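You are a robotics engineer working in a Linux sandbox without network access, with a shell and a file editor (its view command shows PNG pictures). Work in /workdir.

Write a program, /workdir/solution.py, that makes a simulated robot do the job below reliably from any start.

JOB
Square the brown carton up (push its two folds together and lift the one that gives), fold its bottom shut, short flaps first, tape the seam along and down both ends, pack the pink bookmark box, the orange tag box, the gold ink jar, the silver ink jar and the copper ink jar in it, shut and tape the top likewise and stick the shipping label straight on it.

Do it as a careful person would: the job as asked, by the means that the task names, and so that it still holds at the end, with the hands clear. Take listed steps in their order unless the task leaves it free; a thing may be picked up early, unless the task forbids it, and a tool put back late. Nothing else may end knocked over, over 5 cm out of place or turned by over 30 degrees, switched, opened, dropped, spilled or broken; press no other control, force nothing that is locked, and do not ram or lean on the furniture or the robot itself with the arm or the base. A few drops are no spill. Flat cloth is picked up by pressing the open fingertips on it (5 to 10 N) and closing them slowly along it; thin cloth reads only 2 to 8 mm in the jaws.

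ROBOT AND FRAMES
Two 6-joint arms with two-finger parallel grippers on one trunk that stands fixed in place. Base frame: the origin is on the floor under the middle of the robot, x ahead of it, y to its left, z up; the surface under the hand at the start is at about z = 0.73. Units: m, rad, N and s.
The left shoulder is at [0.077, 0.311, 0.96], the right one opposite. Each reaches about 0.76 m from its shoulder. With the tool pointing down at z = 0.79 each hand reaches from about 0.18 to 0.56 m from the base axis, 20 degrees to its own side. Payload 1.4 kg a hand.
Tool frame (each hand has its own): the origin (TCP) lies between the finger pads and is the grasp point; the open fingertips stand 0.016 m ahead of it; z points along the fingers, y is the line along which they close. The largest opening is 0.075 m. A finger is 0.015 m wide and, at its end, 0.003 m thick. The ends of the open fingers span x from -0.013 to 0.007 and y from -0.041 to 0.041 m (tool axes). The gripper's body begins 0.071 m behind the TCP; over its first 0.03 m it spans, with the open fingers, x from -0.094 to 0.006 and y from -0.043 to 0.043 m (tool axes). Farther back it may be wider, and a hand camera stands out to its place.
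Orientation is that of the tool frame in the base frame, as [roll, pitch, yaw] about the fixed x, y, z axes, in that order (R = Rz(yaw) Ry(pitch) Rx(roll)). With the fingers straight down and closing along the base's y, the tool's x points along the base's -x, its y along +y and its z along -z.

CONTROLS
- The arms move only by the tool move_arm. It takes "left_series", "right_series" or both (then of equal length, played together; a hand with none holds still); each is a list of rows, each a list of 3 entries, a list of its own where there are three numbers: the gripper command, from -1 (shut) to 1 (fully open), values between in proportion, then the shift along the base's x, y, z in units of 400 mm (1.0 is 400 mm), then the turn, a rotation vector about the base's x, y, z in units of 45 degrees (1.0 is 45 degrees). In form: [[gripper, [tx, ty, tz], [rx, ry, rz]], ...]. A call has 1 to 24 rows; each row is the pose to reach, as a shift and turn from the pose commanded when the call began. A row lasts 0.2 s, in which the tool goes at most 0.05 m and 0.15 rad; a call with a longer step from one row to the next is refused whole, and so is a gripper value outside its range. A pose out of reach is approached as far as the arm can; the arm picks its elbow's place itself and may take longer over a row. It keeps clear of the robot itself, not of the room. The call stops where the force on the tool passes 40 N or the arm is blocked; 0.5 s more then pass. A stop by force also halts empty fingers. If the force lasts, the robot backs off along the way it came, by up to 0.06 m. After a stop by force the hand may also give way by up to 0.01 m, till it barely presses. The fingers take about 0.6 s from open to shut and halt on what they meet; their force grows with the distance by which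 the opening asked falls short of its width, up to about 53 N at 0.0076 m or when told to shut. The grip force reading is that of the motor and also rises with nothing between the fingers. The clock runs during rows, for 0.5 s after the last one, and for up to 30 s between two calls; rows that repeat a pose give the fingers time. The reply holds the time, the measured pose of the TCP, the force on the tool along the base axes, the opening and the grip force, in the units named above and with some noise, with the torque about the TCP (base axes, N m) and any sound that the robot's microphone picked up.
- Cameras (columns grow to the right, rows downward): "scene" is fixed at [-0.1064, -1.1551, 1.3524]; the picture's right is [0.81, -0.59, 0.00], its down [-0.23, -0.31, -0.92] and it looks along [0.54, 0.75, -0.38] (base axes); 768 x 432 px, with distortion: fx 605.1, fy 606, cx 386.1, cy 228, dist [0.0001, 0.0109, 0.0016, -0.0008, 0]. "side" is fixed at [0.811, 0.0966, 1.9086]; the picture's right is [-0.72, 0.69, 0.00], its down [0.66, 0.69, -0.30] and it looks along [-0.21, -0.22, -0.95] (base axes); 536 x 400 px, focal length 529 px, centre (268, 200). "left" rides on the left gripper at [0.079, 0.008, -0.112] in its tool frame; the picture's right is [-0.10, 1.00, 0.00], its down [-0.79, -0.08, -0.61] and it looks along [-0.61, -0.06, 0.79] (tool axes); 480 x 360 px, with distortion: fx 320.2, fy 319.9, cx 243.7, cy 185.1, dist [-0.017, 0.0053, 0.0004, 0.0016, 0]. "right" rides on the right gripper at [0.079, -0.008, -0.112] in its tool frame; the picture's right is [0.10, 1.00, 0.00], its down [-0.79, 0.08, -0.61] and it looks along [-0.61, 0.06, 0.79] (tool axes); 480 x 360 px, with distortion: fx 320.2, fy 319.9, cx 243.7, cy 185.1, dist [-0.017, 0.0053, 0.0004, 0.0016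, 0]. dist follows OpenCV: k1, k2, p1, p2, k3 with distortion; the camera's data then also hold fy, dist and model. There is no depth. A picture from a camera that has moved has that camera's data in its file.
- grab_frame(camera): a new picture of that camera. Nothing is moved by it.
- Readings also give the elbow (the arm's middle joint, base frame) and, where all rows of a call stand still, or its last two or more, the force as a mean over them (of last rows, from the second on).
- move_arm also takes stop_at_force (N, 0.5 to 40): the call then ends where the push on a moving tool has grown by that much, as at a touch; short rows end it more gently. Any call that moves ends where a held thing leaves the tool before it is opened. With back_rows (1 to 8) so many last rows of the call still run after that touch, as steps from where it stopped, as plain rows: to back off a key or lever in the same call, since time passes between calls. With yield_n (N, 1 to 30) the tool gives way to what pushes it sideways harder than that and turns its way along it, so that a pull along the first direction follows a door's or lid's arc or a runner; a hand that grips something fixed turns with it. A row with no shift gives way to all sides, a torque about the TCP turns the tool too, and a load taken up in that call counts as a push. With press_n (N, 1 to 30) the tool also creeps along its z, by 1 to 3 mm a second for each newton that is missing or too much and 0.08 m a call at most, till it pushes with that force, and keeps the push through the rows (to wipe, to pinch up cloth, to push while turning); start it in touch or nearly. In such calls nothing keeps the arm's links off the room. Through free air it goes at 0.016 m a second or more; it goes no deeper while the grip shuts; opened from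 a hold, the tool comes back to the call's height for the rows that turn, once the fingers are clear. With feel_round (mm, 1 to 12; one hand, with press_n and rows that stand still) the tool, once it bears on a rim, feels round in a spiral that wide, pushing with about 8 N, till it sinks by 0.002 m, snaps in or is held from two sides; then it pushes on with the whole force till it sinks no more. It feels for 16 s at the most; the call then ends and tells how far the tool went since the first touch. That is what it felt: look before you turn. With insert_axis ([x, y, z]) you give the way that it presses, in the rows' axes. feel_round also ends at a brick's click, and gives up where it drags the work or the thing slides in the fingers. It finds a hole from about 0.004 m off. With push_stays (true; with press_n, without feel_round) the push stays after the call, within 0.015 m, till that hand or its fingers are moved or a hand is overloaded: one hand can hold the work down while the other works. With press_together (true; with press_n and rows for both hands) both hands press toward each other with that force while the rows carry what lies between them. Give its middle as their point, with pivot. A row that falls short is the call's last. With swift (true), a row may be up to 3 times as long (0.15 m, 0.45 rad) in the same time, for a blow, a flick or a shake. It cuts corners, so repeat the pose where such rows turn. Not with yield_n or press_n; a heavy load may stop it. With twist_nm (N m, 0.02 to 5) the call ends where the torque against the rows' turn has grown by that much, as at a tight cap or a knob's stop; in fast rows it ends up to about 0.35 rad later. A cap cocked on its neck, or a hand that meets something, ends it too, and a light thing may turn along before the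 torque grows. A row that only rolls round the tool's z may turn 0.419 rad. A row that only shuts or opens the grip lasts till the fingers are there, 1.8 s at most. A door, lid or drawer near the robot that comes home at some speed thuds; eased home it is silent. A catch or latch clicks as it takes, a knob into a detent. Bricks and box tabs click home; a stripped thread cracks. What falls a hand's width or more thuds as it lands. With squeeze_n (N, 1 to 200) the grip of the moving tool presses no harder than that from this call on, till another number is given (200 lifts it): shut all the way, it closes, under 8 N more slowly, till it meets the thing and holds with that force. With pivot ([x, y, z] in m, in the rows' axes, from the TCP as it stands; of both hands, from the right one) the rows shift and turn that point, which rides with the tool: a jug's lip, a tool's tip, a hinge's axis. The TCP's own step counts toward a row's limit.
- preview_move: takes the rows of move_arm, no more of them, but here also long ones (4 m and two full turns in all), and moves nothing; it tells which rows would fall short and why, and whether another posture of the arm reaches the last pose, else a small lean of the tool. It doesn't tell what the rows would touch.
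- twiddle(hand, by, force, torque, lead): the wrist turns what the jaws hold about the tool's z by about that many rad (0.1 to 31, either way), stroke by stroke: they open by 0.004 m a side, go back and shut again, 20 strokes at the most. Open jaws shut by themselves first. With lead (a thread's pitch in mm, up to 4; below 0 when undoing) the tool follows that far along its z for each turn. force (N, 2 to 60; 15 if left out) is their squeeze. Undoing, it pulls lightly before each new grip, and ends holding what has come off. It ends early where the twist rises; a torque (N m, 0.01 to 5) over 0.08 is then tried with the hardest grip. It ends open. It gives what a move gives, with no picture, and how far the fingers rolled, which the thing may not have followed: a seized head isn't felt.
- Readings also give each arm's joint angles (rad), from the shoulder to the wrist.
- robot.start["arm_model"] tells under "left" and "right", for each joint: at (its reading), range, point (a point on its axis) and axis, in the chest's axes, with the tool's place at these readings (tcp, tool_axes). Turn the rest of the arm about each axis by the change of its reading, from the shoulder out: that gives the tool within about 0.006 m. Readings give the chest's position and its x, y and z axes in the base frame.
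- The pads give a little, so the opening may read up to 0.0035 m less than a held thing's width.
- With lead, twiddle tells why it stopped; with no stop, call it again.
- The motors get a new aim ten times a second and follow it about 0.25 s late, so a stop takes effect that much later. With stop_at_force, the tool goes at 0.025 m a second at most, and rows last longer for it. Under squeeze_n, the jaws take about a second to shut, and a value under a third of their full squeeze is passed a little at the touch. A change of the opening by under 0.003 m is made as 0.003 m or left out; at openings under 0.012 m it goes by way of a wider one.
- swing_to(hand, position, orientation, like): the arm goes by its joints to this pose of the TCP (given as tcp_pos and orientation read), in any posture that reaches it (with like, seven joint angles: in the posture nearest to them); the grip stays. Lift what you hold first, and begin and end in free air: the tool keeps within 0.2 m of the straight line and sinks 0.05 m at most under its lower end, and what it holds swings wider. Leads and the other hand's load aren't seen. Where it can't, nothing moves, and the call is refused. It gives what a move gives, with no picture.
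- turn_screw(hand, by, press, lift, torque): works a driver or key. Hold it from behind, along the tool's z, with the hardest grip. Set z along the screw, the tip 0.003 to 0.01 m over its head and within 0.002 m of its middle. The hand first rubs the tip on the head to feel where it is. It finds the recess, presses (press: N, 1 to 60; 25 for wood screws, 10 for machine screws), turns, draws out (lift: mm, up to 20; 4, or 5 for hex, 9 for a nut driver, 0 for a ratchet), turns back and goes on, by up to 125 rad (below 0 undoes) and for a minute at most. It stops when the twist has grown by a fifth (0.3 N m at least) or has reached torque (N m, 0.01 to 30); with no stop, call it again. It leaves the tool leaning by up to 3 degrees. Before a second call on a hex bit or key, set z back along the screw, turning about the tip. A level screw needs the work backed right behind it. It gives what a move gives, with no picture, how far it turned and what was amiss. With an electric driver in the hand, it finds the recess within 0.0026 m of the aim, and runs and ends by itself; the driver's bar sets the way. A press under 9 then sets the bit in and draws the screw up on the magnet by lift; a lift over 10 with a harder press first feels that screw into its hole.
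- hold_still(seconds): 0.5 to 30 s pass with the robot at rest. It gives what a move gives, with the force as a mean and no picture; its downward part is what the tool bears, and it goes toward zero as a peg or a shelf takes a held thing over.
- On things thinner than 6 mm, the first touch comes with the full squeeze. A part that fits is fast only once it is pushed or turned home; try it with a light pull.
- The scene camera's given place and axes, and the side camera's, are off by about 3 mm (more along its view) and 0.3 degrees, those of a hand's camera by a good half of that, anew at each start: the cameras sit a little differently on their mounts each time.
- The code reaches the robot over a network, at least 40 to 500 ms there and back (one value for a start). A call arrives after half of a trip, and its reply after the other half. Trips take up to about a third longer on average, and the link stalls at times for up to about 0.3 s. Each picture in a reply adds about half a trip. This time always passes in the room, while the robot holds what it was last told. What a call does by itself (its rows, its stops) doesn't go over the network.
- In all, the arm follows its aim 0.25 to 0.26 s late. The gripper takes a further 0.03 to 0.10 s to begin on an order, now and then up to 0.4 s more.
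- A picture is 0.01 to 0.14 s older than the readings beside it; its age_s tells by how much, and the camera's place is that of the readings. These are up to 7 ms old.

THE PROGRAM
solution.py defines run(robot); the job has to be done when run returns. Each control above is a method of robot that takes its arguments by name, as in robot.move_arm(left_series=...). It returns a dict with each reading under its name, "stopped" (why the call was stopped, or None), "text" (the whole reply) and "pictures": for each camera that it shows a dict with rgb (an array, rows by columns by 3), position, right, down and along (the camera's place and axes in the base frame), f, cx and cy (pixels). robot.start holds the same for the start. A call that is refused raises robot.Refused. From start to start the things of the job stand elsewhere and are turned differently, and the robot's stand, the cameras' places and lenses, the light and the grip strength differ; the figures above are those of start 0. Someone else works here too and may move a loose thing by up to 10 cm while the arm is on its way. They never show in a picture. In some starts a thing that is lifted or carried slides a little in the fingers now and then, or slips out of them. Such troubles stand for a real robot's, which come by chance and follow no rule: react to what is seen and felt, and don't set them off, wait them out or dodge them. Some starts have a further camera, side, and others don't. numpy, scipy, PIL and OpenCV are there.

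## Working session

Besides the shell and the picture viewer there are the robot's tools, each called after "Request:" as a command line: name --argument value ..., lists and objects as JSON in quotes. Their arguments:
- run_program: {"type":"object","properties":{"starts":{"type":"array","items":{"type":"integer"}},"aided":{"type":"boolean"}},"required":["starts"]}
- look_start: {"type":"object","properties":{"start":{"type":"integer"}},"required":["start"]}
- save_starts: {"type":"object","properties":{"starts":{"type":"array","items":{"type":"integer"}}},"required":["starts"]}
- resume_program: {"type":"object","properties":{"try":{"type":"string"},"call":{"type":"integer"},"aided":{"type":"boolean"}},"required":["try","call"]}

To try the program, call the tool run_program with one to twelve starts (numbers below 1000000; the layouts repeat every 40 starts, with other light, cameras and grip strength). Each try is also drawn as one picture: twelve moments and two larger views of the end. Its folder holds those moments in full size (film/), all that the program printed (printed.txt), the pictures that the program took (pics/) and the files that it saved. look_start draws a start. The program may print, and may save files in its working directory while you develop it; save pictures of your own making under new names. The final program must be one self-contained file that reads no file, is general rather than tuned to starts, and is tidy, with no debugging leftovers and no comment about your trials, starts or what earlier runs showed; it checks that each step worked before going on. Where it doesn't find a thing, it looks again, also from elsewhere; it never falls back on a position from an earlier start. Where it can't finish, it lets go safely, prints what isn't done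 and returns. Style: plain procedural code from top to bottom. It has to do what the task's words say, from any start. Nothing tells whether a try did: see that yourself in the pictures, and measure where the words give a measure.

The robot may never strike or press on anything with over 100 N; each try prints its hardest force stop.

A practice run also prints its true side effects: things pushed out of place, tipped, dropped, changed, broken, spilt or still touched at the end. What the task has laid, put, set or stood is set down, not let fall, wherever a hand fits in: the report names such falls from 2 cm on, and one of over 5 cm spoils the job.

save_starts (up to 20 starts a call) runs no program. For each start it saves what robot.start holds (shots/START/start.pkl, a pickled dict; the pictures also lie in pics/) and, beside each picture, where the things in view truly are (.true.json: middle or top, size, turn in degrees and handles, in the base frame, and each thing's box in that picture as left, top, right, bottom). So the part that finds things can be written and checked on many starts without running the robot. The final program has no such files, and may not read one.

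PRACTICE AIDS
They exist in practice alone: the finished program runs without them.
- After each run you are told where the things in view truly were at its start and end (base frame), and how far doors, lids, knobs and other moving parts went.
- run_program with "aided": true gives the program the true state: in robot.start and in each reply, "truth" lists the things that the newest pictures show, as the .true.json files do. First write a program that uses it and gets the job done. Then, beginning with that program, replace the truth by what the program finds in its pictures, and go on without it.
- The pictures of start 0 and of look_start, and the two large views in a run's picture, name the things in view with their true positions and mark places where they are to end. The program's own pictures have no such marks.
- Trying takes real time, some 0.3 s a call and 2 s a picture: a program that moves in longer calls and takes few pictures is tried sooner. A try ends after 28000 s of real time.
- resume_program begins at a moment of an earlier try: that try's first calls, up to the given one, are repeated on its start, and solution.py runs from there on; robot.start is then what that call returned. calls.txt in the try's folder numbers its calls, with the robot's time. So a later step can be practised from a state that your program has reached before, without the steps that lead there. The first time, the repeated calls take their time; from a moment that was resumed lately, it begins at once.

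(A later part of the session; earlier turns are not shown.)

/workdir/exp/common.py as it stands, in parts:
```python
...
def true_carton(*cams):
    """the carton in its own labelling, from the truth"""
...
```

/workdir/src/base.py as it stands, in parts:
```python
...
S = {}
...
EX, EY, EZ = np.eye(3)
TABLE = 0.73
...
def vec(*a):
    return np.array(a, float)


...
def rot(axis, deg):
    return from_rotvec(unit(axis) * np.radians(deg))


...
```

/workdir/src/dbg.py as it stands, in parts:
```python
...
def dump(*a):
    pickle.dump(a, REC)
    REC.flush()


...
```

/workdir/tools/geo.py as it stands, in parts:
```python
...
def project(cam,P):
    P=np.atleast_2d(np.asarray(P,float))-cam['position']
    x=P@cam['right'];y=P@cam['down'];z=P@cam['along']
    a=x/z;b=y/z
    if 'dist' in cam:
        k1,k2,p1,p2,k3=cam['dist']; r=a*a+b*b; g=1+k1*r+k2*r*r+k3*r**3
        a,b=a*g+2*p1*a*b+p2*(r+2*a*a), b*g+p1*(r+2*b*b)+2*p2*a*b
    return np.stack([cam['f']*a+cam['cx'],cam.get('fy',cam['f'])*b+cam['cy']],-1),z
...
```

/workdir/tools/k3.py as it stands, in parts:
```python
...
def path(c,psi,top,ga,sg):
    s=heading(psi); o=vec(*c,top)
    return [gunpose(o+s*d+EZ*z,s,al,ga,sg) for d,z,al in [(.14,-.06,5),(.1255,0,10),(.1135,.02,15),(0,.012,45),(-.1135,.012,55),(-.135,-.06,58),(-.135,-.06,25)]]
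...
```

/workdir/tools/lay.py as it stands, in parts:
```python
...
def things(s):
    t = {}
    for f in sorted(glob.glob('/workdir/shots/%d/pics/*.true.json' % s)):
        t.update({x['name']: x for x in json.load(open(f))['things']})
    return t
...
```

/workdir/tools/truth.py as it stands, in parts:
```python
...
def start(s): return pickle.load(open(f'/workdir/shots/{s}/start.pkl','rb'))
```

```bash
cd /workdir && cat src/pack.py src/label.py; cat tools/t.py tools/geo.py tools/lay.py tools/env.py; cat m.sh; ls exp tools v
```

```text
# ---------------------------------------------------------------- packing

SIZES = {'pink': vec(0.16, 0.056, 0.024), 'orange': vec(0.11, 0.055, 0.032),
         'gold': vec(0.039, 0.039, 0.04), 'silver': vec(0.039, 0.039, 0.04), 'copper': vec(0.039, 0.039, 0.04)}
JARS = ('gold', 'silver', 'copper')
# Where each thing goes: along the seam, across it and above the floor. The near end stays free for its flap to be creased.
BERTHS = {'pink': vec(0.02, 0.039, 0), 'orange': vec(0.05, -0.026, 0),
          'gold': vec(0.078, 0.033, 0.024), 'silver': vec(0.034, 0.033, 0.024), 'copper': vec(0.066, -0.026, 0.032)}
FLOOR = TABLE + 2 * CARD


def note_item(name, place, axes):
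    S['things'][name] = [box(place, axes, SIZES[name] / 2)]


def item_holds(name, leans, rolls=(0,), offsets=(0,)):
    """Tool poses on a thing, in its own frame; the hand leans toward its camera, which is on the thing's -x side."""
    depth = SIZES[name][2] / 2 - (0.016 if name == 'pink' else 0.019)
    holds = [tip_at(vec(offset, 0, depth + 0.02 * abs(np.sin(np.radians(roll)))), rot(EX, roll) @ rot(EY, -lean) @ frame(-EZ, -EX))
             for lean in leans for roll in rolls for offset in offsets]
    return np.array([h[0] for h in holds]), np.array([h[1] for h in holds])


def spins(name):
    """The turns about the upright that leave a thing as it is."""
    return np.array([rot(EZ, a) for a in range(0, 360, 15 if name in JARS else 180)])


def lift_costs(hand, name, place, axes, holds):
    """For each hold and each spin, the tool's pose on a thing that stands at a place, and what speaks against it."""
    A = axes @ spins(name)
    p, R = place + np.einsum('sij,hj->hsi', A, holds[0]), A[None] @ holds[1][:, None]
    flat, opening = (p.reshape(-1, 3), R.reshape(-1, 3, 3)), min(SIZES[name][1] + 0.022, 0.075)
    cost = sum(pose_costs(hand, flat[0] + rise * EZ, flat[1], obstacles(name)[1:], None, opening) for rise in (0.003, 0.06))
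    cost = cost + 300 * np.maximum(TABLE + 0.035 - (flat[0] + flat[1] @ vec(0.079, 0, -0.115))[:, 2], 0)
    return p, R, cost.reshape(p.shape[:2])


def shaft(c):
    """The open carton's walls and flaps as thick blocks, with the axes along and across its seam."""
    along = seam(c, 1)[1]
    A, high = np.stack([along, cross(EZ, along), EZ], 1), (TALL + FLAP) / 2
    middle = c['middle'] * vec(1, 1, 0) + (TABLE + high) * EZ
    return A, [box(middle + side * (half + 0.1) * A[:, i], A, np.r_[np.roll([0.1, 0.3], i), high]) for i, half in enumerate((LONG / 2, WIDE / 2)) for side in (-1, 1)]


def berth_ways(name, holds):
    """For each hold, the easiest way out of the carton from the thing's berth: its cost and the tool's poses."""
    c = S['carton']
    A, walls = shaft(c)
    size, best = SIZES[name], [(np.inf, None)] * len(holds[0])
    foot = c['middle'] * vec(1, 1, 0) + FLOOR * EZ + A @ BERTHS[name]
    shape, packed = hand_shape('right', size[1] + 0.004)[16:], [S['things'][n][0] for n in SIZES if n != name and n in S['things']]
    rises = np.linspace(0, FLOOR + TALL + FLAP + 0.008 - foot[2], 12)
    for roll, yaw in [(roll * np.sign(BERTHS[name][1]), yaw) for roll in (5, 10, 15, 20, 25) for yaw in ((-8, 0, 8) if name in JARS else (0,))]:
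        B = A @ rot(EX, roll) @ rot(EZ, yaw)
        middle = foot + (np.abs(B[2]) @ size / 2) * EZ - np.sin(np.radians(roll)) * size[2] / 2 * A[:, 1]
        for slant, lean in ((0, 0), (0.3, 0), (0, 12)):
            turn = np.array([rot(cross(foot - shoulder('right'), EZ), np.interp(rise, [0.075, 0.18], [0, lean])) @ B for rise in rises])
            R = turn[:, None] @ holds[1]
            p = middle + holds[0] @ turn.swapaxes(1, 2) + rises[:, None, None] * (EZ * (1 - slant) + slant * R[0, :, :, 2] / R[0, :, 2:, 2])
            q = joints('right', p, R)
            middles, radii, _ = arm_balls('right', q, shape)
            clear = (np.minimum(gaps(middles, walls + obstacles('carton', *SIZES)), gaps(middles, packed + walls[:1]) + 0.012) - radii).min((0, 2))
            cost = (np.maximum(0.016 - clear, 0) / 0.004) ** 2 + (np.maximum(0.2 - slack(q).min(0), 0) / 0.1) ** 2 + (roll / 25) ** 2 + lean / 50
            cost[slack(q).min(0) < 0.04] = np.inf
            best = [min(old, (cost[i], list(zip(p[:, i], R[:, i]))), key=lambda b: b[0]) for i, old in enumerate(best)]
    return best


def packing_holds(name):
    return item_holds(name, range(-6, 49, 3)) if name in JARS else item_holds(name, range(0, 41, 4), offsets=(-0.015, 0, 0.015))


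def surface(place, axes, size):
    """The height of what a thing would stand on there, or None if it is not all on the table or all in the tray."""
    feet = place + np.array([[x, y, 0] for x in (-0.5, 0, 0.5) for y in (-0.5, 0.5)]) * size @ axes.T
    middle, tray, half = S['things']['tray'][0]
    inside = (half[:2] - np.abs((feet - middle) @ tray)[:, :2]).min(1)
    if inside.min() > 0.016:
        return TABLE + 0.004
    if inside.max() < -0.01 and feet[:, 0].min() > S['edge'] + 0.008:
        return TABLE


def relay_plan(name, goodness):
    """Where the left hand had best put a thing for the right one: cost, and the left tool's poses at both places."""
    place, axes, half = S['things'][name][0]
    holds = item_holds(name, range(0, 46, 9)) if name in JARS else item_holds(name, range(-30, 31, 10), (-14, -7, 0, 7, 14) if name == 'orange' else (-6, 0, 6))
    p, R, take = lift_costs('left', name, place, axes, holds)
    take += (4 * (holds[1][:, 2, 1] / 0.24) ** 2)[:, None]
    others, spots = [b for n, boxes in S['things'].items() if n not in (name, 'tray') for b in boxes], []
    for x in np.arange(0.27, 0.56, 0.02):
        for y in np.arange(-0.12, 0.16, 0.02):
            for yaw in (0,) if name in JARS else range(-30, 91, 15):
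                A = rot(EZ, yaw)
                z = surface(vec(x, y, 0), A, 2 * half)
                if z and gaps(vec(x, y, z + half[2]) + np.linspace(-1, 1, 5)[:, None] * (half[0] - half[1]) * A[:, 0], others).min() > half[1] + 0.018:
                    reach = [np.linalg.norm((vec(x, y, 0) - shoulder(h))[:2]) for h in HANDS]
                    spots.append((max(reach[0] - 0.03, reach[1], 0.4) + 0.0003 * abs(yaw - 20), vec(x, y, z + half[2]), A))
    best, spots = (np.inf, None, None), sorted(spots, key=lambda s: s[0])
    for _, spot, A in spots[:60:5 if name in JARS else 2]:
        p2, R2, put = lift_costs('left', name, spot, A, holds)
        i = (take.min(1) + put.min(1)).argmin()
        cost = take[i].min() + put[i].min() + (lift_costs('right', name, spot, A, packing_holds(name))[2].min(1) + goodness).min()
        if cost < best[0]:
            best = cost, (p[i, take[i].argmin()], R[i, take[i].argmin()]), (p2[i, put[i].argmin()], R2[i, put[i].argmin()]), (spot, A)
    return best


def pick(hand, name, at):
    place, axes, half = S['things'][name][0]
    open_to(hand, min(SIZES[name][1] + 0.022, 0.075))
    travel(hand, shifted(at, 0.05 * EZ))
    settle(hand, tries=2)
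    true_items(name, hand)
    if np.linalg.norm(S['things'][name][0][0] - place) > 0.006:
        return False
    go(hand, shifted(at, 0.022 * EZ), step=0.015, rest=0)
    go(hand, at, step=0.006)
    settle(hand, tries=1)
    grip(hand, 0, rows=5, squeeze_n=25)
    del S['things'][name]
    line = place + np.linspace(-1, 1, 5)[:, None] * (half[0] - half[1]) * axes[:, 0]
    S['held'][hand] = np.c_[(line - at[0]) @ at[1], np.full(5, half[2])]
    S['load'][hand] = vec(0, 0, 0.016, 0.8)
    go(hand, shifted(at, 0.06 * EZ), step=0.015)
    return True


def release(hand, name, at, opening):
    S['load'][hand] = np.zeros(4)
    go(hand, shifted(at, -0.002 * EZ), step=0.004)
    grip(hand, SIZES[name][1] + opening)
    S['held'][hand] = np.zeros((0, 4))


def pack(name):
    holds = packing_holds(name)
    ways = berth_ways(name, holds)
    goodness = np.array([w[0] for w in ways])
    log('berth', name, goodness.round(1))
    p, R, cost = lift_costs('right', name, *S['things'][name][0][:2], holds)
    if (cost.min(1) + goodness).min() > goodness.min() + 1.5:
        total, take, put, spot = relay_plan(name, goodness)
        log('relay', name, total, spot[0], bearing(spot[1][:, 0]), take[1][:, 2])
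        park('right')
        if not pick('left', name, take):
            return pack(name)
        travel('left', shifted(put, 0.05 * EZ))
        go('left', shifted(put, 0.012 * EZ), step=0.015)
        settle('left', tries=1)
        release('left', name, put, 0.02)
        go('left', shifted(put, 0.05 * EZ), step=0.02)
        note_item(name, *spot)
        park('left')
        true_items(name)
        p, R, cost = lift_costs('right', name, *S['things'][name][0][:2], holds)
    i, j = np.unravel_index((cost + goodness[:, None]).argmin(), cost.shape)
    way = ways[i][1]
    log('pack', name, i, cost[i, j], goodness[i], way[0][1][:, 2])
    if not pick('right', name, (p[i, j], R[i, j])):
        return pack(name)
    travel('right', way[-1])
    settle('right', tries=2)
    go('right', *way[-2:5:-1], step=0.015)
    settle('right', tries=1)
    go('right', *way[5:0:-1], step=0.012)
    release('right', name, way[0], 0.009)
    go('right', *way[1:], step=0.012)
    true_items(name, 'right')
    note_carton(true_carton('scene'))


# ---------------------------------------------------------------- the label

LABEL, BITE = vec(0.1, 0.076, 0), 0.015


def note_label(place, axes):
    """The label's x runs along it, into the feeder."""
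    S['label'] = place, axes
    S['things']['feeder'] = [box(place + axes @ vec(0.033, 0, -0.0375), axes, [0.059, 0.06, 0.0375])]


def label_hold(place, axes, hold, tilt, by=(0, 0, 0)):
    """The tool's pose on the near end of a label that lies at a place."""
    return tip_at(place + axes @ (vec(BITE - LABEL[0] / 2, 0, 0) + by), axes @ rot(EY, tilt) @ hold)


def label_berth():
    middle, along = seam(S['carton'], 1)
    across = cross(EZ, along)
    return middle + 0.028 * across, np.stack([along, across, EZ], 1)


def stick_label():
    holds = [rot(EZ, yaw) @ frame(EX, side * EY) for yaw in range(-30, 31, 10) for side in (-1, 1)]
    ways = [(abs(hold[1, 2]), [label_hold(*S['label'], hold, 12, (back, 0, 0)) + (hold,) for back in (-0.05, -0.004)]
             + [label_hold(*label_berth(), hold, tilt, (0, 0, up)) + (hold,) for tilt, up in ((12, 0.06), (25, 0.008))]) for hold in holds]
    way, cost = easiest('left', ways, obstacles(), 0.01)
    hold = way[0][2]
    log('label', cost, hold[:, 2], hold[:, 0])
    open_to('left', 0.03)
    travel('left', way[0][:2])
    settle('left')
    go('left', label_hold(*S['label'], hold, 12), step=0.01)
    settle('left', tries=2)
    snap('left', 'scene')
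    grip('left', 0, rows=4, squeeze_n=200)
    go('left', *[label_hold(*S['label'], hold, 12, by) for by in ((-0.02, 0, 0.004), (-0.06, 0, 0.015))], step=0.006)
    snap('left', 'scene')
    go('left', label_hold(*S['label'], hold, 12, (-0.11, 0, 0.05)), step=0.012)
    snap('left', 'scene')
    mark('taken')
    S['held']['left'] = np.array([[x, 0, z, 0.02] for x in (-0.02, 0.02) for z in (0.04, 0.085)])
    berth = label_berth()
    travel('left', label_hold(*berth, hold, 12, (0, 0, 0.08)))
    settle('left')
    snap('left', 'scene')
    mark('over')
    for tilt, by in ((12, (0.004, 0, 0.045)), (12, (0.003, 0, 0.025)), (18, (0.001, 0, 0.012)), (25, (0, 0, 0.004))):
        go('left', label_hold(*berth, hold, tilt, by), step=0.006)
        snap('scene')
    S['held']['left'] = np.zeros((0, 4))
    settle('left', tries=1)
    snap('left')
    bear('right', [berth[0] + 0.02 * berth[1][:, 0]], 6, [S['want']['left']])
    snap('scene')
    mark('laid')
    open_to('left', 0.012)
    go('left', label_hold(*berth, hold, 25, (0, 0, 0.009)), rest=3)
    snap('left', 'scene')
    go('left', label_hold(*berth, hold, 25, (-0.05, 0, 0.01)), step=0.005)
    snap('left', 'scene')
    lift_off('right')
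    snap('left', 'scene')
exec(open('/workdir/src/base.py').read())
np.set_printoptions(precision=3, suppress=True, linewidth=200)
import sys; sys.path.insert(0,'/workdir/tools')
import pickle, glob
from geo import *
from scipy.optimize import least_squares
from scipy.ndimage import map_coordinates, gaussian_filter
def recs(d):
    f=open(d+'/rec.pkl','rb'); out=[]
    while True:
        try: out.append(pickle.load(f))
        except EOFError: return out
def jac(h,q):
    p,R=forward(h,q); J=np.zeros((6,6))
    for j in range(6):
        p1,R1=forward(h,q+np.eye(6)[j]*1e-5); J[:3,j]=(p1-p)/1e-5; J[3:,j]=rotvec(R1@R.T)/1e-5
    return J
def scat(x,y,c,xr,yr,title,w=250,h=200):
    im=np.full((h,w,3),255,np.uint8); X=lambda v:int((v-xr[0])/(xr[1]-xr[0])*(w-1)); Y=lambda v:int((yr[1]-v)/(yr[1]-yr[0])*(h-1))
    for v in range(int(yr[0]),int(yr[1])+1): cv2.line(im,(0,Y(v)),(w,Y(v)),(210,)*3 if v else (90,)*3)
    cv2.line(im,(X(0),0),(X(0),h),(90,)*3); c=(c-c.min())/(np.ptp(c)+1e-9)
    for a,b,k in zip(x,y,c): cv2.circle(im,(X(a),Y(b)),2,(int(255*(1-k)),0,int(255*k)),-1)
    cv2.putText(im,title,(3,14),0,.45,(0,0,0)); cv2.rectangle(im,(0,0),(w-1,h-1),(0,0,0)); return im
def truecam(r):
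    cam,last,fault=dict(r[3]),r[4],r[6]; h=r[2]
    for k in ('position','right','down','along'): cam[k]=np.array(cam[k],float)
    if h not in HANDS: return cam
    p0,R0=read_pose(h,last); p,R=true_pose(h,inverse(h,p0,R0),fault[h]); D=R@R0.T
    for k in ('right','down','along'): cam[k]=D@cam[k]
    cam['position']=p+D@(cam['position']-p0); return cam
def plane(cam,o,u,v,ur,vr,res=0.0003,grid=0.01):
    us=np.arange(*ur,res); vs=np.arange(*vr,res); U,V=np.meshgrid(us,vs)
    uv,z=project(cam,o+U.reshape(-1,1)*u+V.reshape(-1,1)*v); m=uv.reshape(U.shape+(2,)).astype(np.float32)
    im=cv2.remap(cam['rgb'][...,::-1].copy(),m[...,0],m[...,1],cv2.INTER_CUBIC)
    im=(255*(im/255.)**.6).astype(np.uint8)
    for g in np.arange(-40,40)*grid:
        c=(0,0,255) if abs(g)<1e-6 else (0,255,255); o2=im.copy()
        cv2.line(o2,(int((g-ur[0])/res),0),(int((g-ur[0])/res),5000),c); cv2.line(o2,(0,int((g-vr[0])/res)),(5000,int((g-vr[0])/res)),c); im=cv2.addWeighted(im,.6,o2,.4,0)
    return im
import numpy as np, cv2
def project(cam,P):
    P=np.atleast_2d(np.asarray(P,float))-cam['position']
    x=P@cam['right'];y=P@cam['down'];z=P@cam['along']
    a=x/z;b=y/z
    if 'dist' in cam:
        k1,k2,p1,p2,k3=cam['dist']; r=a*a+b*b; g=1+k1*r+k2*r*r+k3*r**3
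        a,b=a*g+2*p1*a*b+p2*(r+2*a*a), b*g+p1*(r+2*b*b)+2*p2*a*b
    return np.stack([cam['f']*a+cam['cx'],cam.get('fy',cam['f'])*b+cam['cy']],-1),z
def ortho(cam,x0,x1,y0,y1,z,res):
    xs=np.arange(x1,x0,-res); ys=np.arange(y1,y0,-res)
    X,Y=np.meshgrid(xs,ys,indexing='ij')
    uv,d=project(cam,np.stack([X.ravel(),Y.ravel(),np.full(X.size,z)],1))
    uv[d<0.02]=-1e4
    m=uv.reshape(X.shape+(2,)).astype(np.float32)
    return cv2.remap(cam['rgb'],m[...,0],m[...,1],cv2.INTER_CUBIC)
def ray(cam,u,v):
    K=np.array([[cam['f'],0,cam['cx']],[0,cam.get('fy',cam['f']),cam['cy']],[0,0,1.]])
    p=cv2.undistortPoints(np.array([[[u,v]]],float),K,np.array(cam.get('dist',np.zeros(5)),float))[0,0]
    d=p[0]*np.array(cam['right'])+p[1]*np.array(cam['down'])+np.array(cam['along'])
    return d/np.linalg.norm(d)
def on_z(cam,u,v,z):
    d=ray(cam,u,v); p=np.array(cam['position']); return p+d*(z-p[2])/d[2]
import json, glob, numpy as np
def things(s):
    t = {}
    for f in sorted(glob.glob('/workdir/shots/%d/pics/*.true.json' % s)):
        t.update({x['name']: x for x in json.load(open(f))['things']})
    return t
if __name__ == '__main__':
    for s in range(40):
        t = things(s)
        f = lambda n: '%4d %4d %4d' % (t[n]['centre'][0] * 1000, t[n]['centre'][1] * 1000, t[n]['yaw']) if n in t else ' ' * 14
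        print('%2d' % s, '|'.join(f(n) for n in ('brown carton', 'pink bookmark box', 'copper ink jar', 'shipping label', 'red tape gun')))
exec(open('/workdir/tools/t.py').read())
for f in ('carton', 'turn', 'flaps', 'gun', 'pack', 'label'):
    try: exec(open('/workdir/src/%s.py' % f).read())
    except FileNotFoundError: pass
exec(open('/workdir/exp/common.py').read())
log = print
S['fault']={h:np.zeros(11) for h in HANDS}; S['grip']={h:-1 for h in HANDS}; S['held']={h:np.zeros((0,4)) for h in HANDS}; S['things']={}
def scene(dx, dy):
    S['things'] = {}; things37()
    for k in S['things']: S['things'][k] = [(m + vec(dx, dy if k != 'board' else dy, 0), a, h) for m, a, h in S['things'][k]]
#!/bin/bash
cd /workdir; ./mk.sh src/base.py src/dbg.py src/carton.py exp/common.py $(for f in square turn flaps gun pack label; do [ -f src/$f.py ] && echo src/$f.py; done) exp/$1.py
exp:
a1.py
a10.py
a2.py
a3.py
a4.py
a5.py
a6.py
a7.py
a8.py
a9.py
common.py
e1.py
e2.py
e3.py
e4.py
e5.py
f1.py
g1.py
g2.py
g3.py
p1.py
s1.py
s2.py
s3.py
s4.py
s5.py
s6.py
s7.py
s8.py
s9.py
view.py

tools:
blk.py
cal1.py
cal2.py
crop.py
dry.py
env.py
geo.py
k1.py
k10.py
k11.py
k12.py
k13.py
k2.py
k20.py
k21.py
k22.py
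k23.py
k24.py
k3.py
k4.py
k5.py
k6.py
k7.py
k8.py
k9.py
kin.py
lay.py
mos.py
ov.py
p1.py
strip.py
t.py
truth.py

v:
a.png
b.png
cal1.pkl
o0.png
o1.png
scene0.png
scene1.png
scene2.png
scene3.png
side0.png
side1.png
side2.png
side3.png
```

```bash
cd /workdir && cat tools/cal1.py tools/dry.py; python3 - <<'E'
import pickle,cv2,numpy as np
s=pickle.load(open('shots/37/start.pkl','rb'))
print(s.keys()); 
for c,p in s['pictures'].items(): print(c,{k:(v if k!='rgb' else v.shape) for k,v in p.items()})
P=s['pictures']
W=np.zeros((432+400,768+536,3),np.uint8)
W[:432,:768]=P['scene']['rgb']; W[:400,768:]=P['side']['rgb']; W[432:792,:480]=P['left']['rgb']; W[432:792,480:960]=P['right']['rgb']
cv2.imwrite('v/a.png',W[...,::-1])
E
```

```text
exec(open('/workdir/tools/t.py').read())
def flat_edges(g):
    # g: long flap outer, short flap outer, slot half, left end, right end, flap inset ; canonical layout 37
    lo,so,sl,le,re,ins,mid=g
    x0=0.46; yA=-0.045+le; yD=-0.195+mid; yC=-0.415-re
    zA,zD=0.7372,0.7425
    E=[]
    for s in (-1,1):
        E+=[([x0+s*lo,yD-sl,zD],[x0+s*lo,yC+ins,zD],[s,0,0]),([x0+s*so,yD+sl,zD],[x0+s*so,yA-ins,zA],[s,0,0]),
            ([x0+s*lo,yC+ins,zD],[x0+s*.055,yC+ins,zD],[0,-1,0]),([x0+s*so,yA-ins,zA],[x0+s*.055,yA-ins,zA],[0,1,0]),
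            ([x0+s*lo,yD-sl,zD],[x0+s*.055,yD-sl,zD],[0,1,0]),([x0+s*so,yD+sl,zD],[x0+s*.055,yD+sl,zD],[0,-1,0])]
    P=[];T=[];N=[]
    for a,b,n in E:
        a=np.array(a);b=np.array(b); k=max(6,int(round(np.linalg.norm(b-a)/0.006/4))*4) if False else (24 if n[0] else 10)
        t=np.linspace(.06,.94,k)[:,None]; P.append(a+(b-a)*t); T.append(np.tile(unit(b-a),(k,1))); N.append(np.tile(n,(k,1)))
    return np.concatenate(P),np.concatenate(T),np.concatenate(N).astype(float)
def moved(cam,x):
    R=from_rotvec(x[3:6]); c=dict(cam)
    for k in ('right','down','along'): c[k]=R@cam[k]
    c['position']=cam['position']+x[:3]; return c
HM=np.zeros((360,480),np.uint8)
cv2.fillPoly(HM,[np.array([[243,128],[270,170],[345,255],[350,290],[440,300],[440,360],[45,360],[45,305],[135,290],[140,255],[215,170]])],1)
def tan(im):
    im=cv2.GaussianBlur(im.astype(np.float32),(0,0),1)+8
    r,g,b=im[...,0],im[...,1],im[...,2]
    return np.log(r/b),np.log(r/g),g
def fit(cam,g):
    P,T,N=flat_edges(g)
    a,b,l=tan(cam['rgb'])
    uv,z=project(cam,[[0.46,-0.23,0.74]])
    ys,xs=np.mgrid[:360,:480]
    Q=np.stack(np.meshgrid(np.linspace(.38,.54,8),np.linspace(-.37,-.09,12),[.74]),-1).reshape(-1,3)
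    uv,z=project(cam,Q); ok=(uv[:,0]>0)&(uv[:,0]<479)&(uv[:,1]>0)&(uv[:,1]<359)
    u=uv[ok].astype(int); u=u[HM[u[:,1],u[:,0]]==0]
    ma,mb,ml=[np.median(c[u[:,1],u[:,0]]) for c in (a,b,l)]
    m=np.exp(-((a-ma)/0.15)**2-((b-mb)/0.07)**2)*(l>ml*.5)
    m=cv2.GaussianBlur(m.astype(np.float32),(0,0),1.5)
    def samp(img,uv): return map_coordinates(img,[uv[...,1],uv[...,0]],order=1,mode='constant')
    vis=(1-HM).astype(np.float32); vis[:2]=vis[-2:]=0; vis[:,:2]=vis[:,-2:]=0
    outer=np.ones(len(P),bool); outer[np.abs(P[:,1]+.195)<.006]=False
    x=np.zeros(6); B=np.stack([cam['right'],cam['down'],cam['along']],1)
    best=(-1,)
    for rz in np.radians(np.arange(-8,9,2)):
        c=moved(cam,np.r_[0,0,0,B[:,2]*rz])
        for rx in np.radians(np.arange(-10,11,1.)):
          for ry in np.radians(np.arange(-10,11,1.)):
            w=B@[rx,ry,rz]; c=moved(cam,np.r_[0,0,0,w])
            uv,_=project(c,np.concatenate([(P-N*.012)[outer][::2],(P+N*.012)[outer][::2]])); v=samp(m,uv).reshape(2,-1); vv=samp(vis,uv).reshape(2,-1).min(0)
            sc=((v[0]-v[1]-0.3)*vv).sum()
            if sc>best[0]: best=(sc,w)
    x[3:]=best[1]
    L=np.log(cv2.GaussianBlur(cam['rgb'].astype(np.float32),(0,0),0.7)[...,0]+8)
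    for wpx in (16,10,6,3,2,2):
        c=moved(cam,x); uv,z=project(c,P); t=project(c,P+T*.001)[0]-uv; t/=np.linalg.norm(t,axis=1)[:,None]
        n=np.stack([-t[:,1],t[:,0]],1); n*=np.sign(((project(c,P+N*.001)[0]-uv)*n).sum(1))[:,None]
        s=np.arange(-wpx,wpx+.1,.25); pts=uv[:,None]+s[None,:,None]*n[:,None]
        img=m if wpx>3 else cv2.GaussianBlur(cam['rgb'][...,0].astype(np.float32),(0,0),0.7)/255*2
        gr=samp(img,pts-n[:,None])-samp(img,pts+n[:,None]); ok=(samp(vis,pts).min(1)>.99)&(gr.max(1)>.08)
        if wpx>6: ok&=outer
        e=uv+s[gr.argmax(1)][:,None]*n
        f=lambda x: np.r_[((project(moved(cam,x),P[ok])[0]-e[ok])*n[ok]).sum(1),x[:3]/0.03]
        r=least_squares(f,x,loss='cauchy',f_scale=max(.4,wpx/6)); x=r.x
    cov=np.linalg.inv(r.jac.T@r.jac)*.25
    return x,ok,e,n,np.median(np.abs(r.fun)),np.sqrt(np.diag(cov))
if __name__=='__main__':
    g=np.array([.1255,.1225,.003,.002,.002,.004,0]); out=[]
    for d in sys.argv[1:]:
        for r in recs(d):
            if r[0]=='snap' and r[2] in('left','right'):
                try: x,ok,e,n,res,sd=fit(r[3],g)
                except Exception as ex: continue
                out.append(dict(d=d,hand=r[2],cam={k:v for k,v in r[3].items() if k!='rgb'},last=r[4],cmd=r[6],x=x,ok=ok,e=e,n=n,res=res,sd=sd))
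    pickle.dump(out,open('/workdir/v/cal1.pkl','wb'))
"""dry.py [run n | start]: plays solution.py against an ideal arm to find errors and reach problems"""
import sys, os, pickle, copy, numpy as np
from scipy.spatial.transform import Rotation as Ro
sys.path.insert(0, '/workdir/tools')
os.environ['DRY']='1'; os.makedirs('/tmp/dry', exist_ok=True); os.chdir('/tmp/dry')
def recs(d):
    f = open(d + '/rec.pkl', 'rb'); out = []
    while True:
        try: out.append(pickle.load(f))
        except EOFError: return out
class Robot:
    class Refused(Exception): pass
    def __init__(s):
        s.n = 0
        st = pickle.load(open('/workdir/shots/%d/start.pkl' % (int(sys.argv[1].split('start')[-1]) % 40), 'rb'))
        s.pics = st['pictures']
        if len(sys.argv) > 2:
            rs = [r for r in recs('/workdir/runs/' + sys.argv[1]) if r[1] <= int(sys.argv[2])]
            st = dict([r for r in rs if r[0] == 'move'][-1][2], pictures={})
        else:
            import json
            st['truth'] = json.load(open('/workdir/shots/%d/pics/000_scene.true.json' % (int(sys.argv[1]) % 40)))['things']
        s.start = st; s.now = copy.deepcopy({k: v for k, v in st.items() if k != 'pictures'})
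    def reply(s):
        s.n += 1
        return dict(copy.deepcopy(s.now), stopped=None, text='', pictures={})
    def move_arm(s, **k):
        for h in ('left', 'right'):
            rows = k.get(h + '_series')
            if not rows: continue
            assert 1 <= len(rows) <= 24
            g, t, r = rows[-1]
            s.now[h + '_tcp_pos'] = list(np.array(s.now[h + '_tcp_pos']) + .4 * np.array(t))
            s.now[h + '_orientation'] = list((Ro.from_rotvec(np.array(r) * np.pi / 4) * Ro.from_euler('xyz', s.now[h + '_orientation'])).as_euler('xyz'))
            s.now[h + '_gripper_width'] = max(float(os.environ.get('W', 0)), (g + 1) * .0375)
            n = len(rows)
        s.now['t'] += .2 * n + .5
        return s.reply()
    def hold_still(s, seconds): return s.reply()
    def grab_frame(s, camera): return dict(s.reply(), pictures={camera: s.pics.get(camera, s.pics['scene'])})
import runpy
r = Robot()
runpy.run_path('/workdir/solution.py')['run'](r)
print('dry ok', r.n, 'calls', round(r.now['t']), 's')
dict_keys(['stopped', 'text', 't', 'left_tcp_pos', 'left_orientation', 'left_wrist_force', 'left_torque', 'left_gripper_width', 'left_finger_force', 'left_joint angles', 'left_elbow', 'right_tcp_pos', 'right_orientation', 'right_wrist_force', 'right_torque', 'right_gripper_width', 'right_finger_force', 'right_joint angles', 'right_elbow', 'chest position', 'chest axes', 'pictures', 'arm_model'])
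scene {'position': array([-0.0188, -0.8357,  1.1294]), 'right': array([ 0.7548, -0.656 ,  0.    ]), 'down': array([-0.2028, -0.2334, -0.951 ]), 'along': array([ 0.6239,  0.7178, -0.3092]), 'f': 605.1, 'cx': 386.1, 'cy': 228.0, 'fy': 606.0, 'dist': array([ 0.0001,  0.0109,  0.0016, -0.0008,  0.    ]), 'model': 'radial', 'age_s': 0.083, 'rgb': (432, 768, 3)}
right {'position': array([ 0.2213, -0.1533,  1.1281]), 'right': array([-0.1096,  0.9939,  0.0156]), 'down': array([0.79  , 0.0776, 0.6081]), 'along': array([ 0.6033,  0.0789, -0.7937]), 'f': 320.2, 'cx': 243.7, 'cy': 185.1, 'fy': 319.9, 'dist': array([-0.017 ,  0.0053,  0.0004,  0.0016,  0.    ]), 'model': 'radial', 'age_s': 0.091, 'rgb': (360, 480, 3)}
left {'position': array([0.1896, 0.4592, 1.105 ]), 'right': array([0.0848, 0.9964, 0.0099]), 'down': array([ 0.798 , -0.0739,  0.5982]), 'along': array([ 0.5967, -0.0428, -0.8013]), 'f': 320.2, 'cx': 243.7, 'cy': 185.1, 'fy': 319.9, 'dist': array([-0.017 ,  0.0053,  0.0004,  0.0016,  0.    ]), 'model': 'radial', 'age_s': 0.085, 'rgb': (360, 480, 3)}
side {'position': array([ 0.6406, -0.0412,  1.9002]), 'right': array([0.2212, 0.9752, 0.    ]), 'down': array([ 0.9689, -0.2198, -0.1137]), 'along': array([-0.1108,  0.0251, -0.9935]), 'f': 423.8, 'cx': 268.0, 'cy': 200.0, 'age_s': 0.083, 'rgb': (400, 536, 3)}
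```

View /workdir/v/a.png

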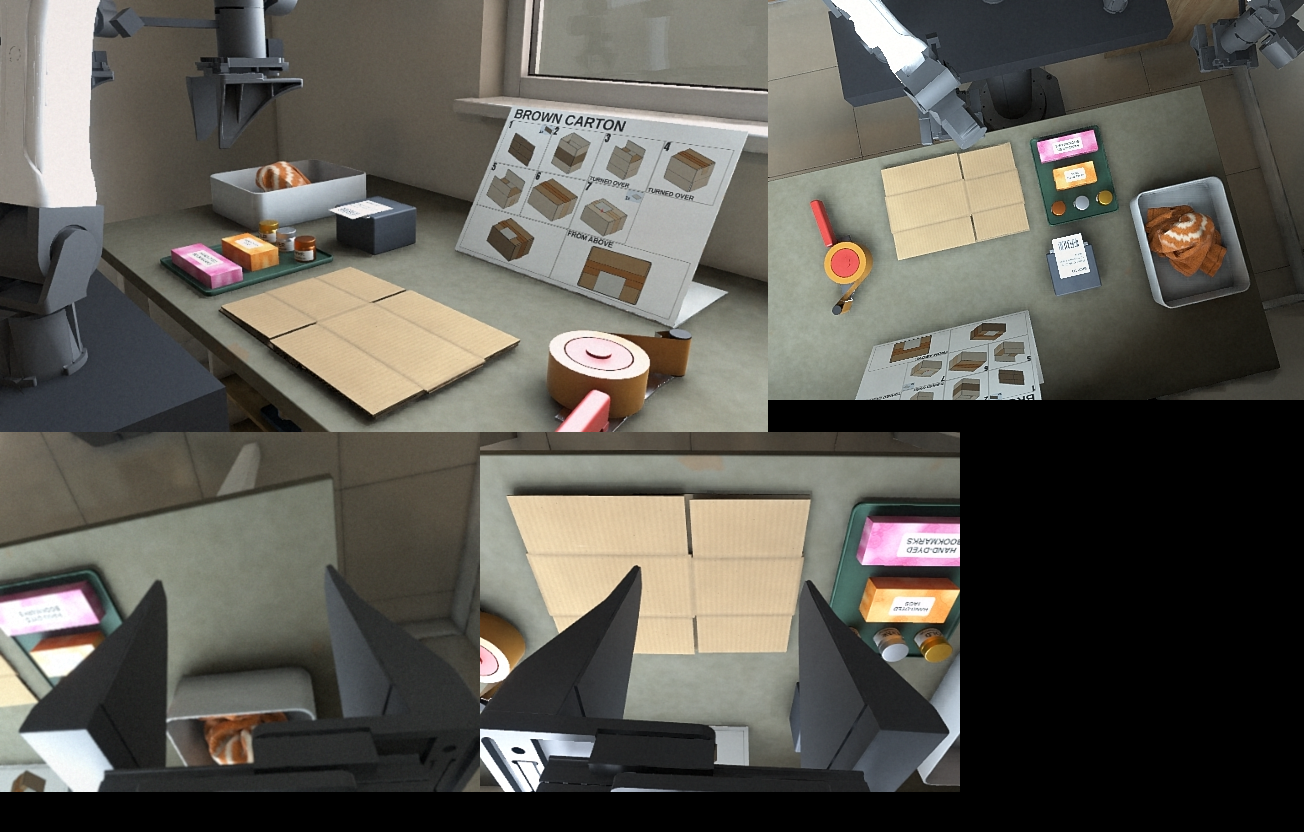

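```bash
cd /workdir && cat tools/cal2.py | head -60; python3 - <<'E'
import json
t=json.load(open('shots/37/pics/000_side.true.json'))
for x in t['things']:
    if 'flap' not in x['name'] and 'wall' not in x['name']: print({k:v for k,v in x.items() if k!='box'})
E
python3 - <<'E'
import sys; sys.path.insert(0,'/workdir/tools')
from lay import things
import numpy as np
from collections import Counter
print(Counter(n for s in range(40) for n in things(s)))
for s in range(0,40,3):
    t=things(s); p=np.array(t['pink bookmark box']['centre']); a=np.radians(t['pink bookmark box']['yaw']+90); R=np.array([[np.cos(a),-np.sin(a),0],[np.sin(a),np.cos(a),0],[0,0,1]])
    print(s,[ (n[:4],((np.array(t[n]['centre'])-p)@R*1000).round().astype(int).tolist()) for n in ('orange tag box','gold ink jar','silver ink jar','copper ink jar','shipping label') if n in t])
E
```

```text
__name__='x'
exec(open('/workdir/tools/cal1.py').read()); exec(open('/workdir/exp/view.py').read())
o=pickle.load(open('/workdir/v/cal1.pkl','rb'))
g=np.array([.1255,.1225,.003,.002,.002,.004,0])
def prep(a):
    S['last']=a['last']; h=a['hand']; p,R=pose(h); a['p'],a['R']=p,R
    q=np.array(a['last'][h+'_joint angles']); s=-1 if h=='left' else 1
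    a['q']=joints(h,p,R)[0]; a['qj']=vec(s*q[0],q[1],q[3],q[4],s*(np.pi/2-q[5]),s*q[6])
    a['qc']=joints(h,*a['cmd'][h])[0]
for a in o: prep(a)
o=[a for a in o if a['res']<0.4 and a['ok'].sum()>80]
def tau(h,q):
    # gravity torque features (Nm) from point masses
    def U(q):
        p,R=forward(h,q); pitch=q[1]+q[2]+q[3]-np.pi/2
        e=.264*np.cos(q[1]); w=e+.2522*np.cos(q[1]+q[2]-.2402); w2=w-.074*np.sin(pitch)
        return 9.81*(1.47*e/2+0.98*(e+w)/2+0.47*(w+w2)/2+0.4*w2+0.7*(p-R@vec(.044,0,.1))[2])
    return np.array([(U(q+np.eye(6)[j]*1e-4)-U(q))/1e-4 for j in range(6)])
for a in o: a['tau']=tau(a['hand'],a['q'])
def true_pose(a,x):
    h=a['hand']; q=a['q']
    dq=x[:6]-x[12:18]*a['tau']+x[18:24]*np.clip((a['q']-a['qc'])/0.005,-1,1)-x[24:30]*np.tanh(a['tau']/0.05)
    p0,R0=forward(h,q); p,R=forward(h,q+dq)
    B=from_rotvec(x[33:36]); b=vec(.06,.3 if h=='left' else -.3,.92)
    p=b+B@(p-b)+x[30:33]; R=B@R
    return p+R@x[6:9],R@from_rotvec(x[9:12])
def camof(a,x):
    p,R=true_pose(a,x); D=R@a['R'].T; c=dict(a['cam'])
    for k in ('right','down','along'): c[k]=D@c[k]
    c['position']=p+D@(c['position']-a['p']); return c
def res(x,A,P):
    return np.concatenate([((project(camof(a,x),P[a['ok']])[0]-a['e'][a['ok']])*a['n'][a['ok']]).sum(1) for a in A])
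def run(sel,show=True):
  P=flat_edges(g)[0]; tot=[]
  for d in sorted({a['d'] for a in o}):
    for h in ('right','left'):
        A=[a for a in o if a['d']==d and a['hand']==h]
        def f(y):
            x=np.zeros(36); x[sel]=y; return np.r_[res(x,A,P),y*10]
        r=least_squares(f,np.zeros(len(sel)),loss='soft_l1',f_scale=1.,max_nfev=30)
        x=np.zeros(36); x[sel]=r.x; k=np.full(36,57.3); k[6:9]=k[30:33]=1000
        tot.append(np.median(np.abs(r.fun)))
        if show: print(d[-3:],h[0],len(A),'%.2f'%tot[-1],(x*k)[sel].round(1))
  print(sel,np.round(tot,2))
def pooled(sel):
  P=flat_edges(g)[0]
  for h in ('right','left'):
        A=[a for a in o if a['hand']==h]; ds=sorted({a['d'] for a in A})
        def f(y):
            out=[]
            for i,d in enumerate(ds):
                x=np.zeros(36); x[sel]=y[:len(sel)]; x[6:12]+=y[len(sel)+6*i:len(sel)+6*i+6]
                out.append(res(x,[a for a in A if a['d']==d],P))
            return np.r_[np.concatenate(out),y[:len(sel)]*10,y[len(sel):]/np.tile([.0015]*3+[.003]*3,3)*5]
        r=least_squares(f,np.zeros(len(sel)+18),loss='soft_l1',f_scale=.5,max_nfev=25)
        x=np.zeros(36); x[sel]=r.x[:len(sel)]; k=np.full(36,57.3); k[6:9]=k[30:33]=1000
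        print(h[0],'%.3f'%np.median(np.abs(r.fun)),dict(zip(sel,(x*k)[sel].round(2).tolist())))
{'name': 'brown carton', 'centre': [0.46, -0.155, 0.732], 'size': [0.22, 0.101, 0.004], 'yaw': -90.0, 'tilt': 0, 'foot_top_z': [0.73, 0.733]}
{'name': 'pink bookmark box', 'centre': [0.385, 0.105, 0.746], 'size': [0.16, 0.056, 0.024], 'yaw': -90.0, 'tilt': 0, 'foot_top_z': [0.734, 0.758]}
{'name': 'brown carton inside', 'top': [0.415, -0.155, 0.808], 'size': [0.208, 0.138], 'yaw': -90.0}
{'name': 'orange tag box', 'centre': [0.47, 0.105, 0.75], 'size': [0.11, 0.055, 0.032], 'yaw': -90.0, 'tilt': 0, 'foot_top_z': [0.734, 0.766]}
{'name': 'gold ink jar', 'centre': [0.548, 0.169, 0.754], 'size': [0.039, 0.039, 0.04], 'yaw': -90.0, 'tilt': 0, 'foot_top_z': [0.734, 0.774]}
{'name': 'silver ink jar', 'centre': [0.548, 0.105, 0.754], 'size': [0.039, 0.039, 0.04], 'yaw': -90.0, 'tilt': 0, 'foot_top_z': [0.734, 0.774]}
{'name': 'copper ink jar', 'centre': [0.548, 0.041, 0.754], 'size': [0.039, 0.039, 0.04], 'yaw': -90.0, 'tilt': 0, 'foot_top_z': [0.734, 0.774]}
{'name': 'shipping label', 'centre': [0.677, 0.04, 0.805], 'size': [0.076, 0.1, 0.0], 'yaw': -90.0, 'tilt': 0, 'foot_top_z': [0.804, 0.806]}
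Counter({'pink bookmark box': 40, 'brown carton inside': 40, 'orange tag box': 40, 'gold ink jar': 40, 'silver ink jar': 40, 'copper ink jar': 40, 'shipping label': 40, 'brown carton left bottom flap': 40, 'brown carton front bottom flap': 40, 'brown carton back bottom flap': 40, 'brown carton left wall': 40, 'brown carton back wall': 39, 'brown carton left top flap': 35, 'brown carton': 31, 'brown carton right bottom flap': 30, 'brown carton front top flap': 25, 'brown carton right wall': 19, 'order tray': 15, 'brown carton back top flap': 5, 'orange t-shirt': 1})
0 [('oran', [85, 0, 4]), ('gold', [163, 64, 8]), ('silv', [163, -1, 8]), ('copp', [163, -65, 8]), ('ship', [263, -55, 59])]
3 [('oran', [85, 0, 4]), ('gold', [163, 65, 8]), ('silv', [163, 1, 8]), ('copp', [164, -63, 8]), ('ship', [276, -62, 59])]
6 [('oran', [85, 1, 4]), ('gold', [163, 65, 8]), ('silv', [163, 1, 8]), ('copp', [164, -63, 8]), ('ship', [272, -87, 59])]
9 [('oran', [85, 0, 4]), ('gold', [163, 64, 8]), ('silv', [163, 0, 8]), ('copp', [163, -64, 8]), ('ship', [254, -56, 59])]
12 [('oran', [85, -1, 4]), ('gold', [164, 63, 8]), ('silv', [163, 0, 8]), ('copp', [163, -65, 8]), ('ship', [271, -51, 59])]
15 [('oran', [85, -1, 4]), ('gold', [163, 62, 8]), ('silv', [162, -2, 8]), ('copp', [162, -66, 8]), ('ship', [311, -60, 59])]
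18 [('oran', [85, 0, 4]), ('gold', [163, 65, 8]), ('silv', [163, 1, 8]), ('copp', [163, -63, 8]), ('ship', [317, -47, 59])]
21 [('oran', [85, 0, 4]), ('gold', [164, 62, 8]), ('silv', [163, -1, 8]), ('copp', [162, -65, 8]), ('ship', [267, -70, 59])]
24 [('oran', [85, 0, 4]), ('gold', [163, 64, 8]), ('silv', [163, 0, 8]), ('copp', [163, -64, 8]), ('ship', [312, -75, 59])]
27 [('oran', [85, 0, 4]), ('gold', [163, 63, 8]), ('silv', [163, -1, 8]), ('copp', [163, -65, 8]), ('ship', [297, -68, 59])]
30 [('oran', [85, 0, 4]), ('gold', [163, 65, 8]), ('silv', [163, 1, 8]), ('copp', [164, -63, 8]), ('ship', [270, -47, 59])]
33 [('oran', [85, 0, 4]), ('gold', [163, 64, 8]), ('silv', [163, 0, 8]), ('copp', [163, -64, 8]), ('ship', [325, -39, 59])]
36 [('oran', [85, 0, 4]), ('gold', [163, 64, 8]), ('silv', [163, 0, 8]), ('copp', [163, -64, 8]), ('ship', [292, -65, 59])]
39 [('oran', [85, 0, 4]), ('gold', [163, 64, 8]), ('silv', [163, 0, 8]), ('copp', [163, -64, 8]), ('ship', [292, -65, 59])]
```

```bash
cd /workdir && cat > tools/col.py <<'E'
import sys; sys.path.insert(0,'/workdir/tools')
from env import *
from lay import things
def flat_from_truth(t):
    x=t['brown carton back bottom flap']; l=t['brown carton left bottom flap']
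    yaw=t['brown carton']['yaw'] if 'brown carton' in t else t['brown carton front bottom flap']['yaw']
    return yaw
def own(t):
    S.pop('own',None); S['last']={'truth':list(t.values())}
    global log
    log=lambda *a:None
    return true_carton()
rows={}
for s in range(40):
    st=pickle.load(open('/workdir/shots/%d/start.pkl'%s,'rb')); t=things(s); c=own(t)
    def top(n,a,b,ring=None):
        x=t[n]; R=rot(EZ,x['yaw']); g=np.random.default_rng(0).uniform(-1,1,(300,3))*[a,b,0]
        if ring: g=g[(np.abs(g[:,0])>ring)]
        return vec(*x['centre'][:2],x['foot_top_z'][1])+g@R.T
    g=np.random.default_rng(0).uniform(-1,1,(400,3))
    u,v,w=c['axes'].T
    P={'carton':c['middle']+g[:,:1]*.16*u+g[:,1:2]*.1*w+.005*EZ,
       'table':np.r_[c['middle']+g[:,:1]*.16*u+(.15+.01*g[:,1:2])*w*np.sign(w[0]), c['middle']-(.21+.01*g[:,:1])*u*np.sign(u[1])+g[:,1:2]*.1*w]*vec(1,1,0)+TABLE*EZ,
       'pink':top('pink bookmark box',.074,.022,.045),'orange':top('orange tag box',.05,.022,.032),
       'gold':top('gold ink jar',.008,.008),'silver':top('silver ink jar',.008,.008),'copper':top('copper ink jar',.008,.008),'label':top('shipping label',.03,.04)}
    x=t['orange tag box']; P['tray']=vec(*x['centre'][:2],.734)+(g*[.01,.02,0]+[-.078,0,0])@rot(EZ,x['yaw']).T
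    for cam in ('scene','side'):
        p=st['pictures'][cam]; im=p['rgb'].astype(float)
        for n,pts in P.items():
            uv,z=project(p,pts); ok=(uv>2).all(1)&(uv<np.array(im.shape[1::-1])-2).all(1)
            if ok.sum()<20: continue
            k=uv[ok].round().astype(int); rows.setdefault(n,{})[s,cam]=im[k[:,1],k[:,0]]
pickle.dump(rows,open('/workdir/v/col.pkl','wb'))
F=lambda c:np.stack([np.log((c[...,0]+8)/(c[...,1]+8)),np.log((c[...,1]+8)/(c[...,2]+8)),np.log(c.mean(-1)+8)],-1)
for n in rows:
    m=np.array([np.median(F(v),0)-(np.median(F(rows['table'][k]),0) if n!='table' else 0) for k,v in rows[n].items() if k in rows['table']])
    a=np.array([np.median(F(v),0) for k,v in rows[n].items()])
    print('%-7s'%n,'rel',*[np.percentile(m[:,i],[0,5,50,95,100]).round(2) for i in range(3)])
    print('%-7s'%'','abs',*[np.percentile(a[:,i],[0,5,50,95,100]).round(2) for i in range(3)])
im=np.full((900,1100,3),255,np.uint8)
for n in rows:
    for k,v in rows[n].items():
        if k not in rows['table']: continue
        f=F(v[::12])-np.median(F(rows['table'][k]),0)
        for a,c in zip(f,v[::12]): cv2.circle(im,(int(300+a[0]*600),int(650-a[1]*400)),2,c[::-1].tolist() if n!='label' else (200,0,0),-1)
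for x in np.arange(-.4,1.3,.2): cv2.line(im,(int(300+x*600),0),(int(300+x*600),900),(180,)*3)
for x in np.arange(-.6,1.6,.2): cv2.line(im,(0,int(650-x*400)),(1100,int(650-x*400)),(180,)*3)
cv2.imwrite('/workdir/v/a.png',im)
E
python3 tools/col.py
```

```text
Traceback (most recent call last):
  File "/workdir/tools/col.py", line 15, in <module>
    st=pickle.load(open('/workdir/shots/%d/start.pkl'%s,'rb')); t=things(s); c=own(t)
                                                                               ~~~^^^
  File "/workdir/tools/col.py", line 12, in own
    return true_carton()
  File "<string>", line 17, in true_carton
NameError: name 'truth' is not defined
```

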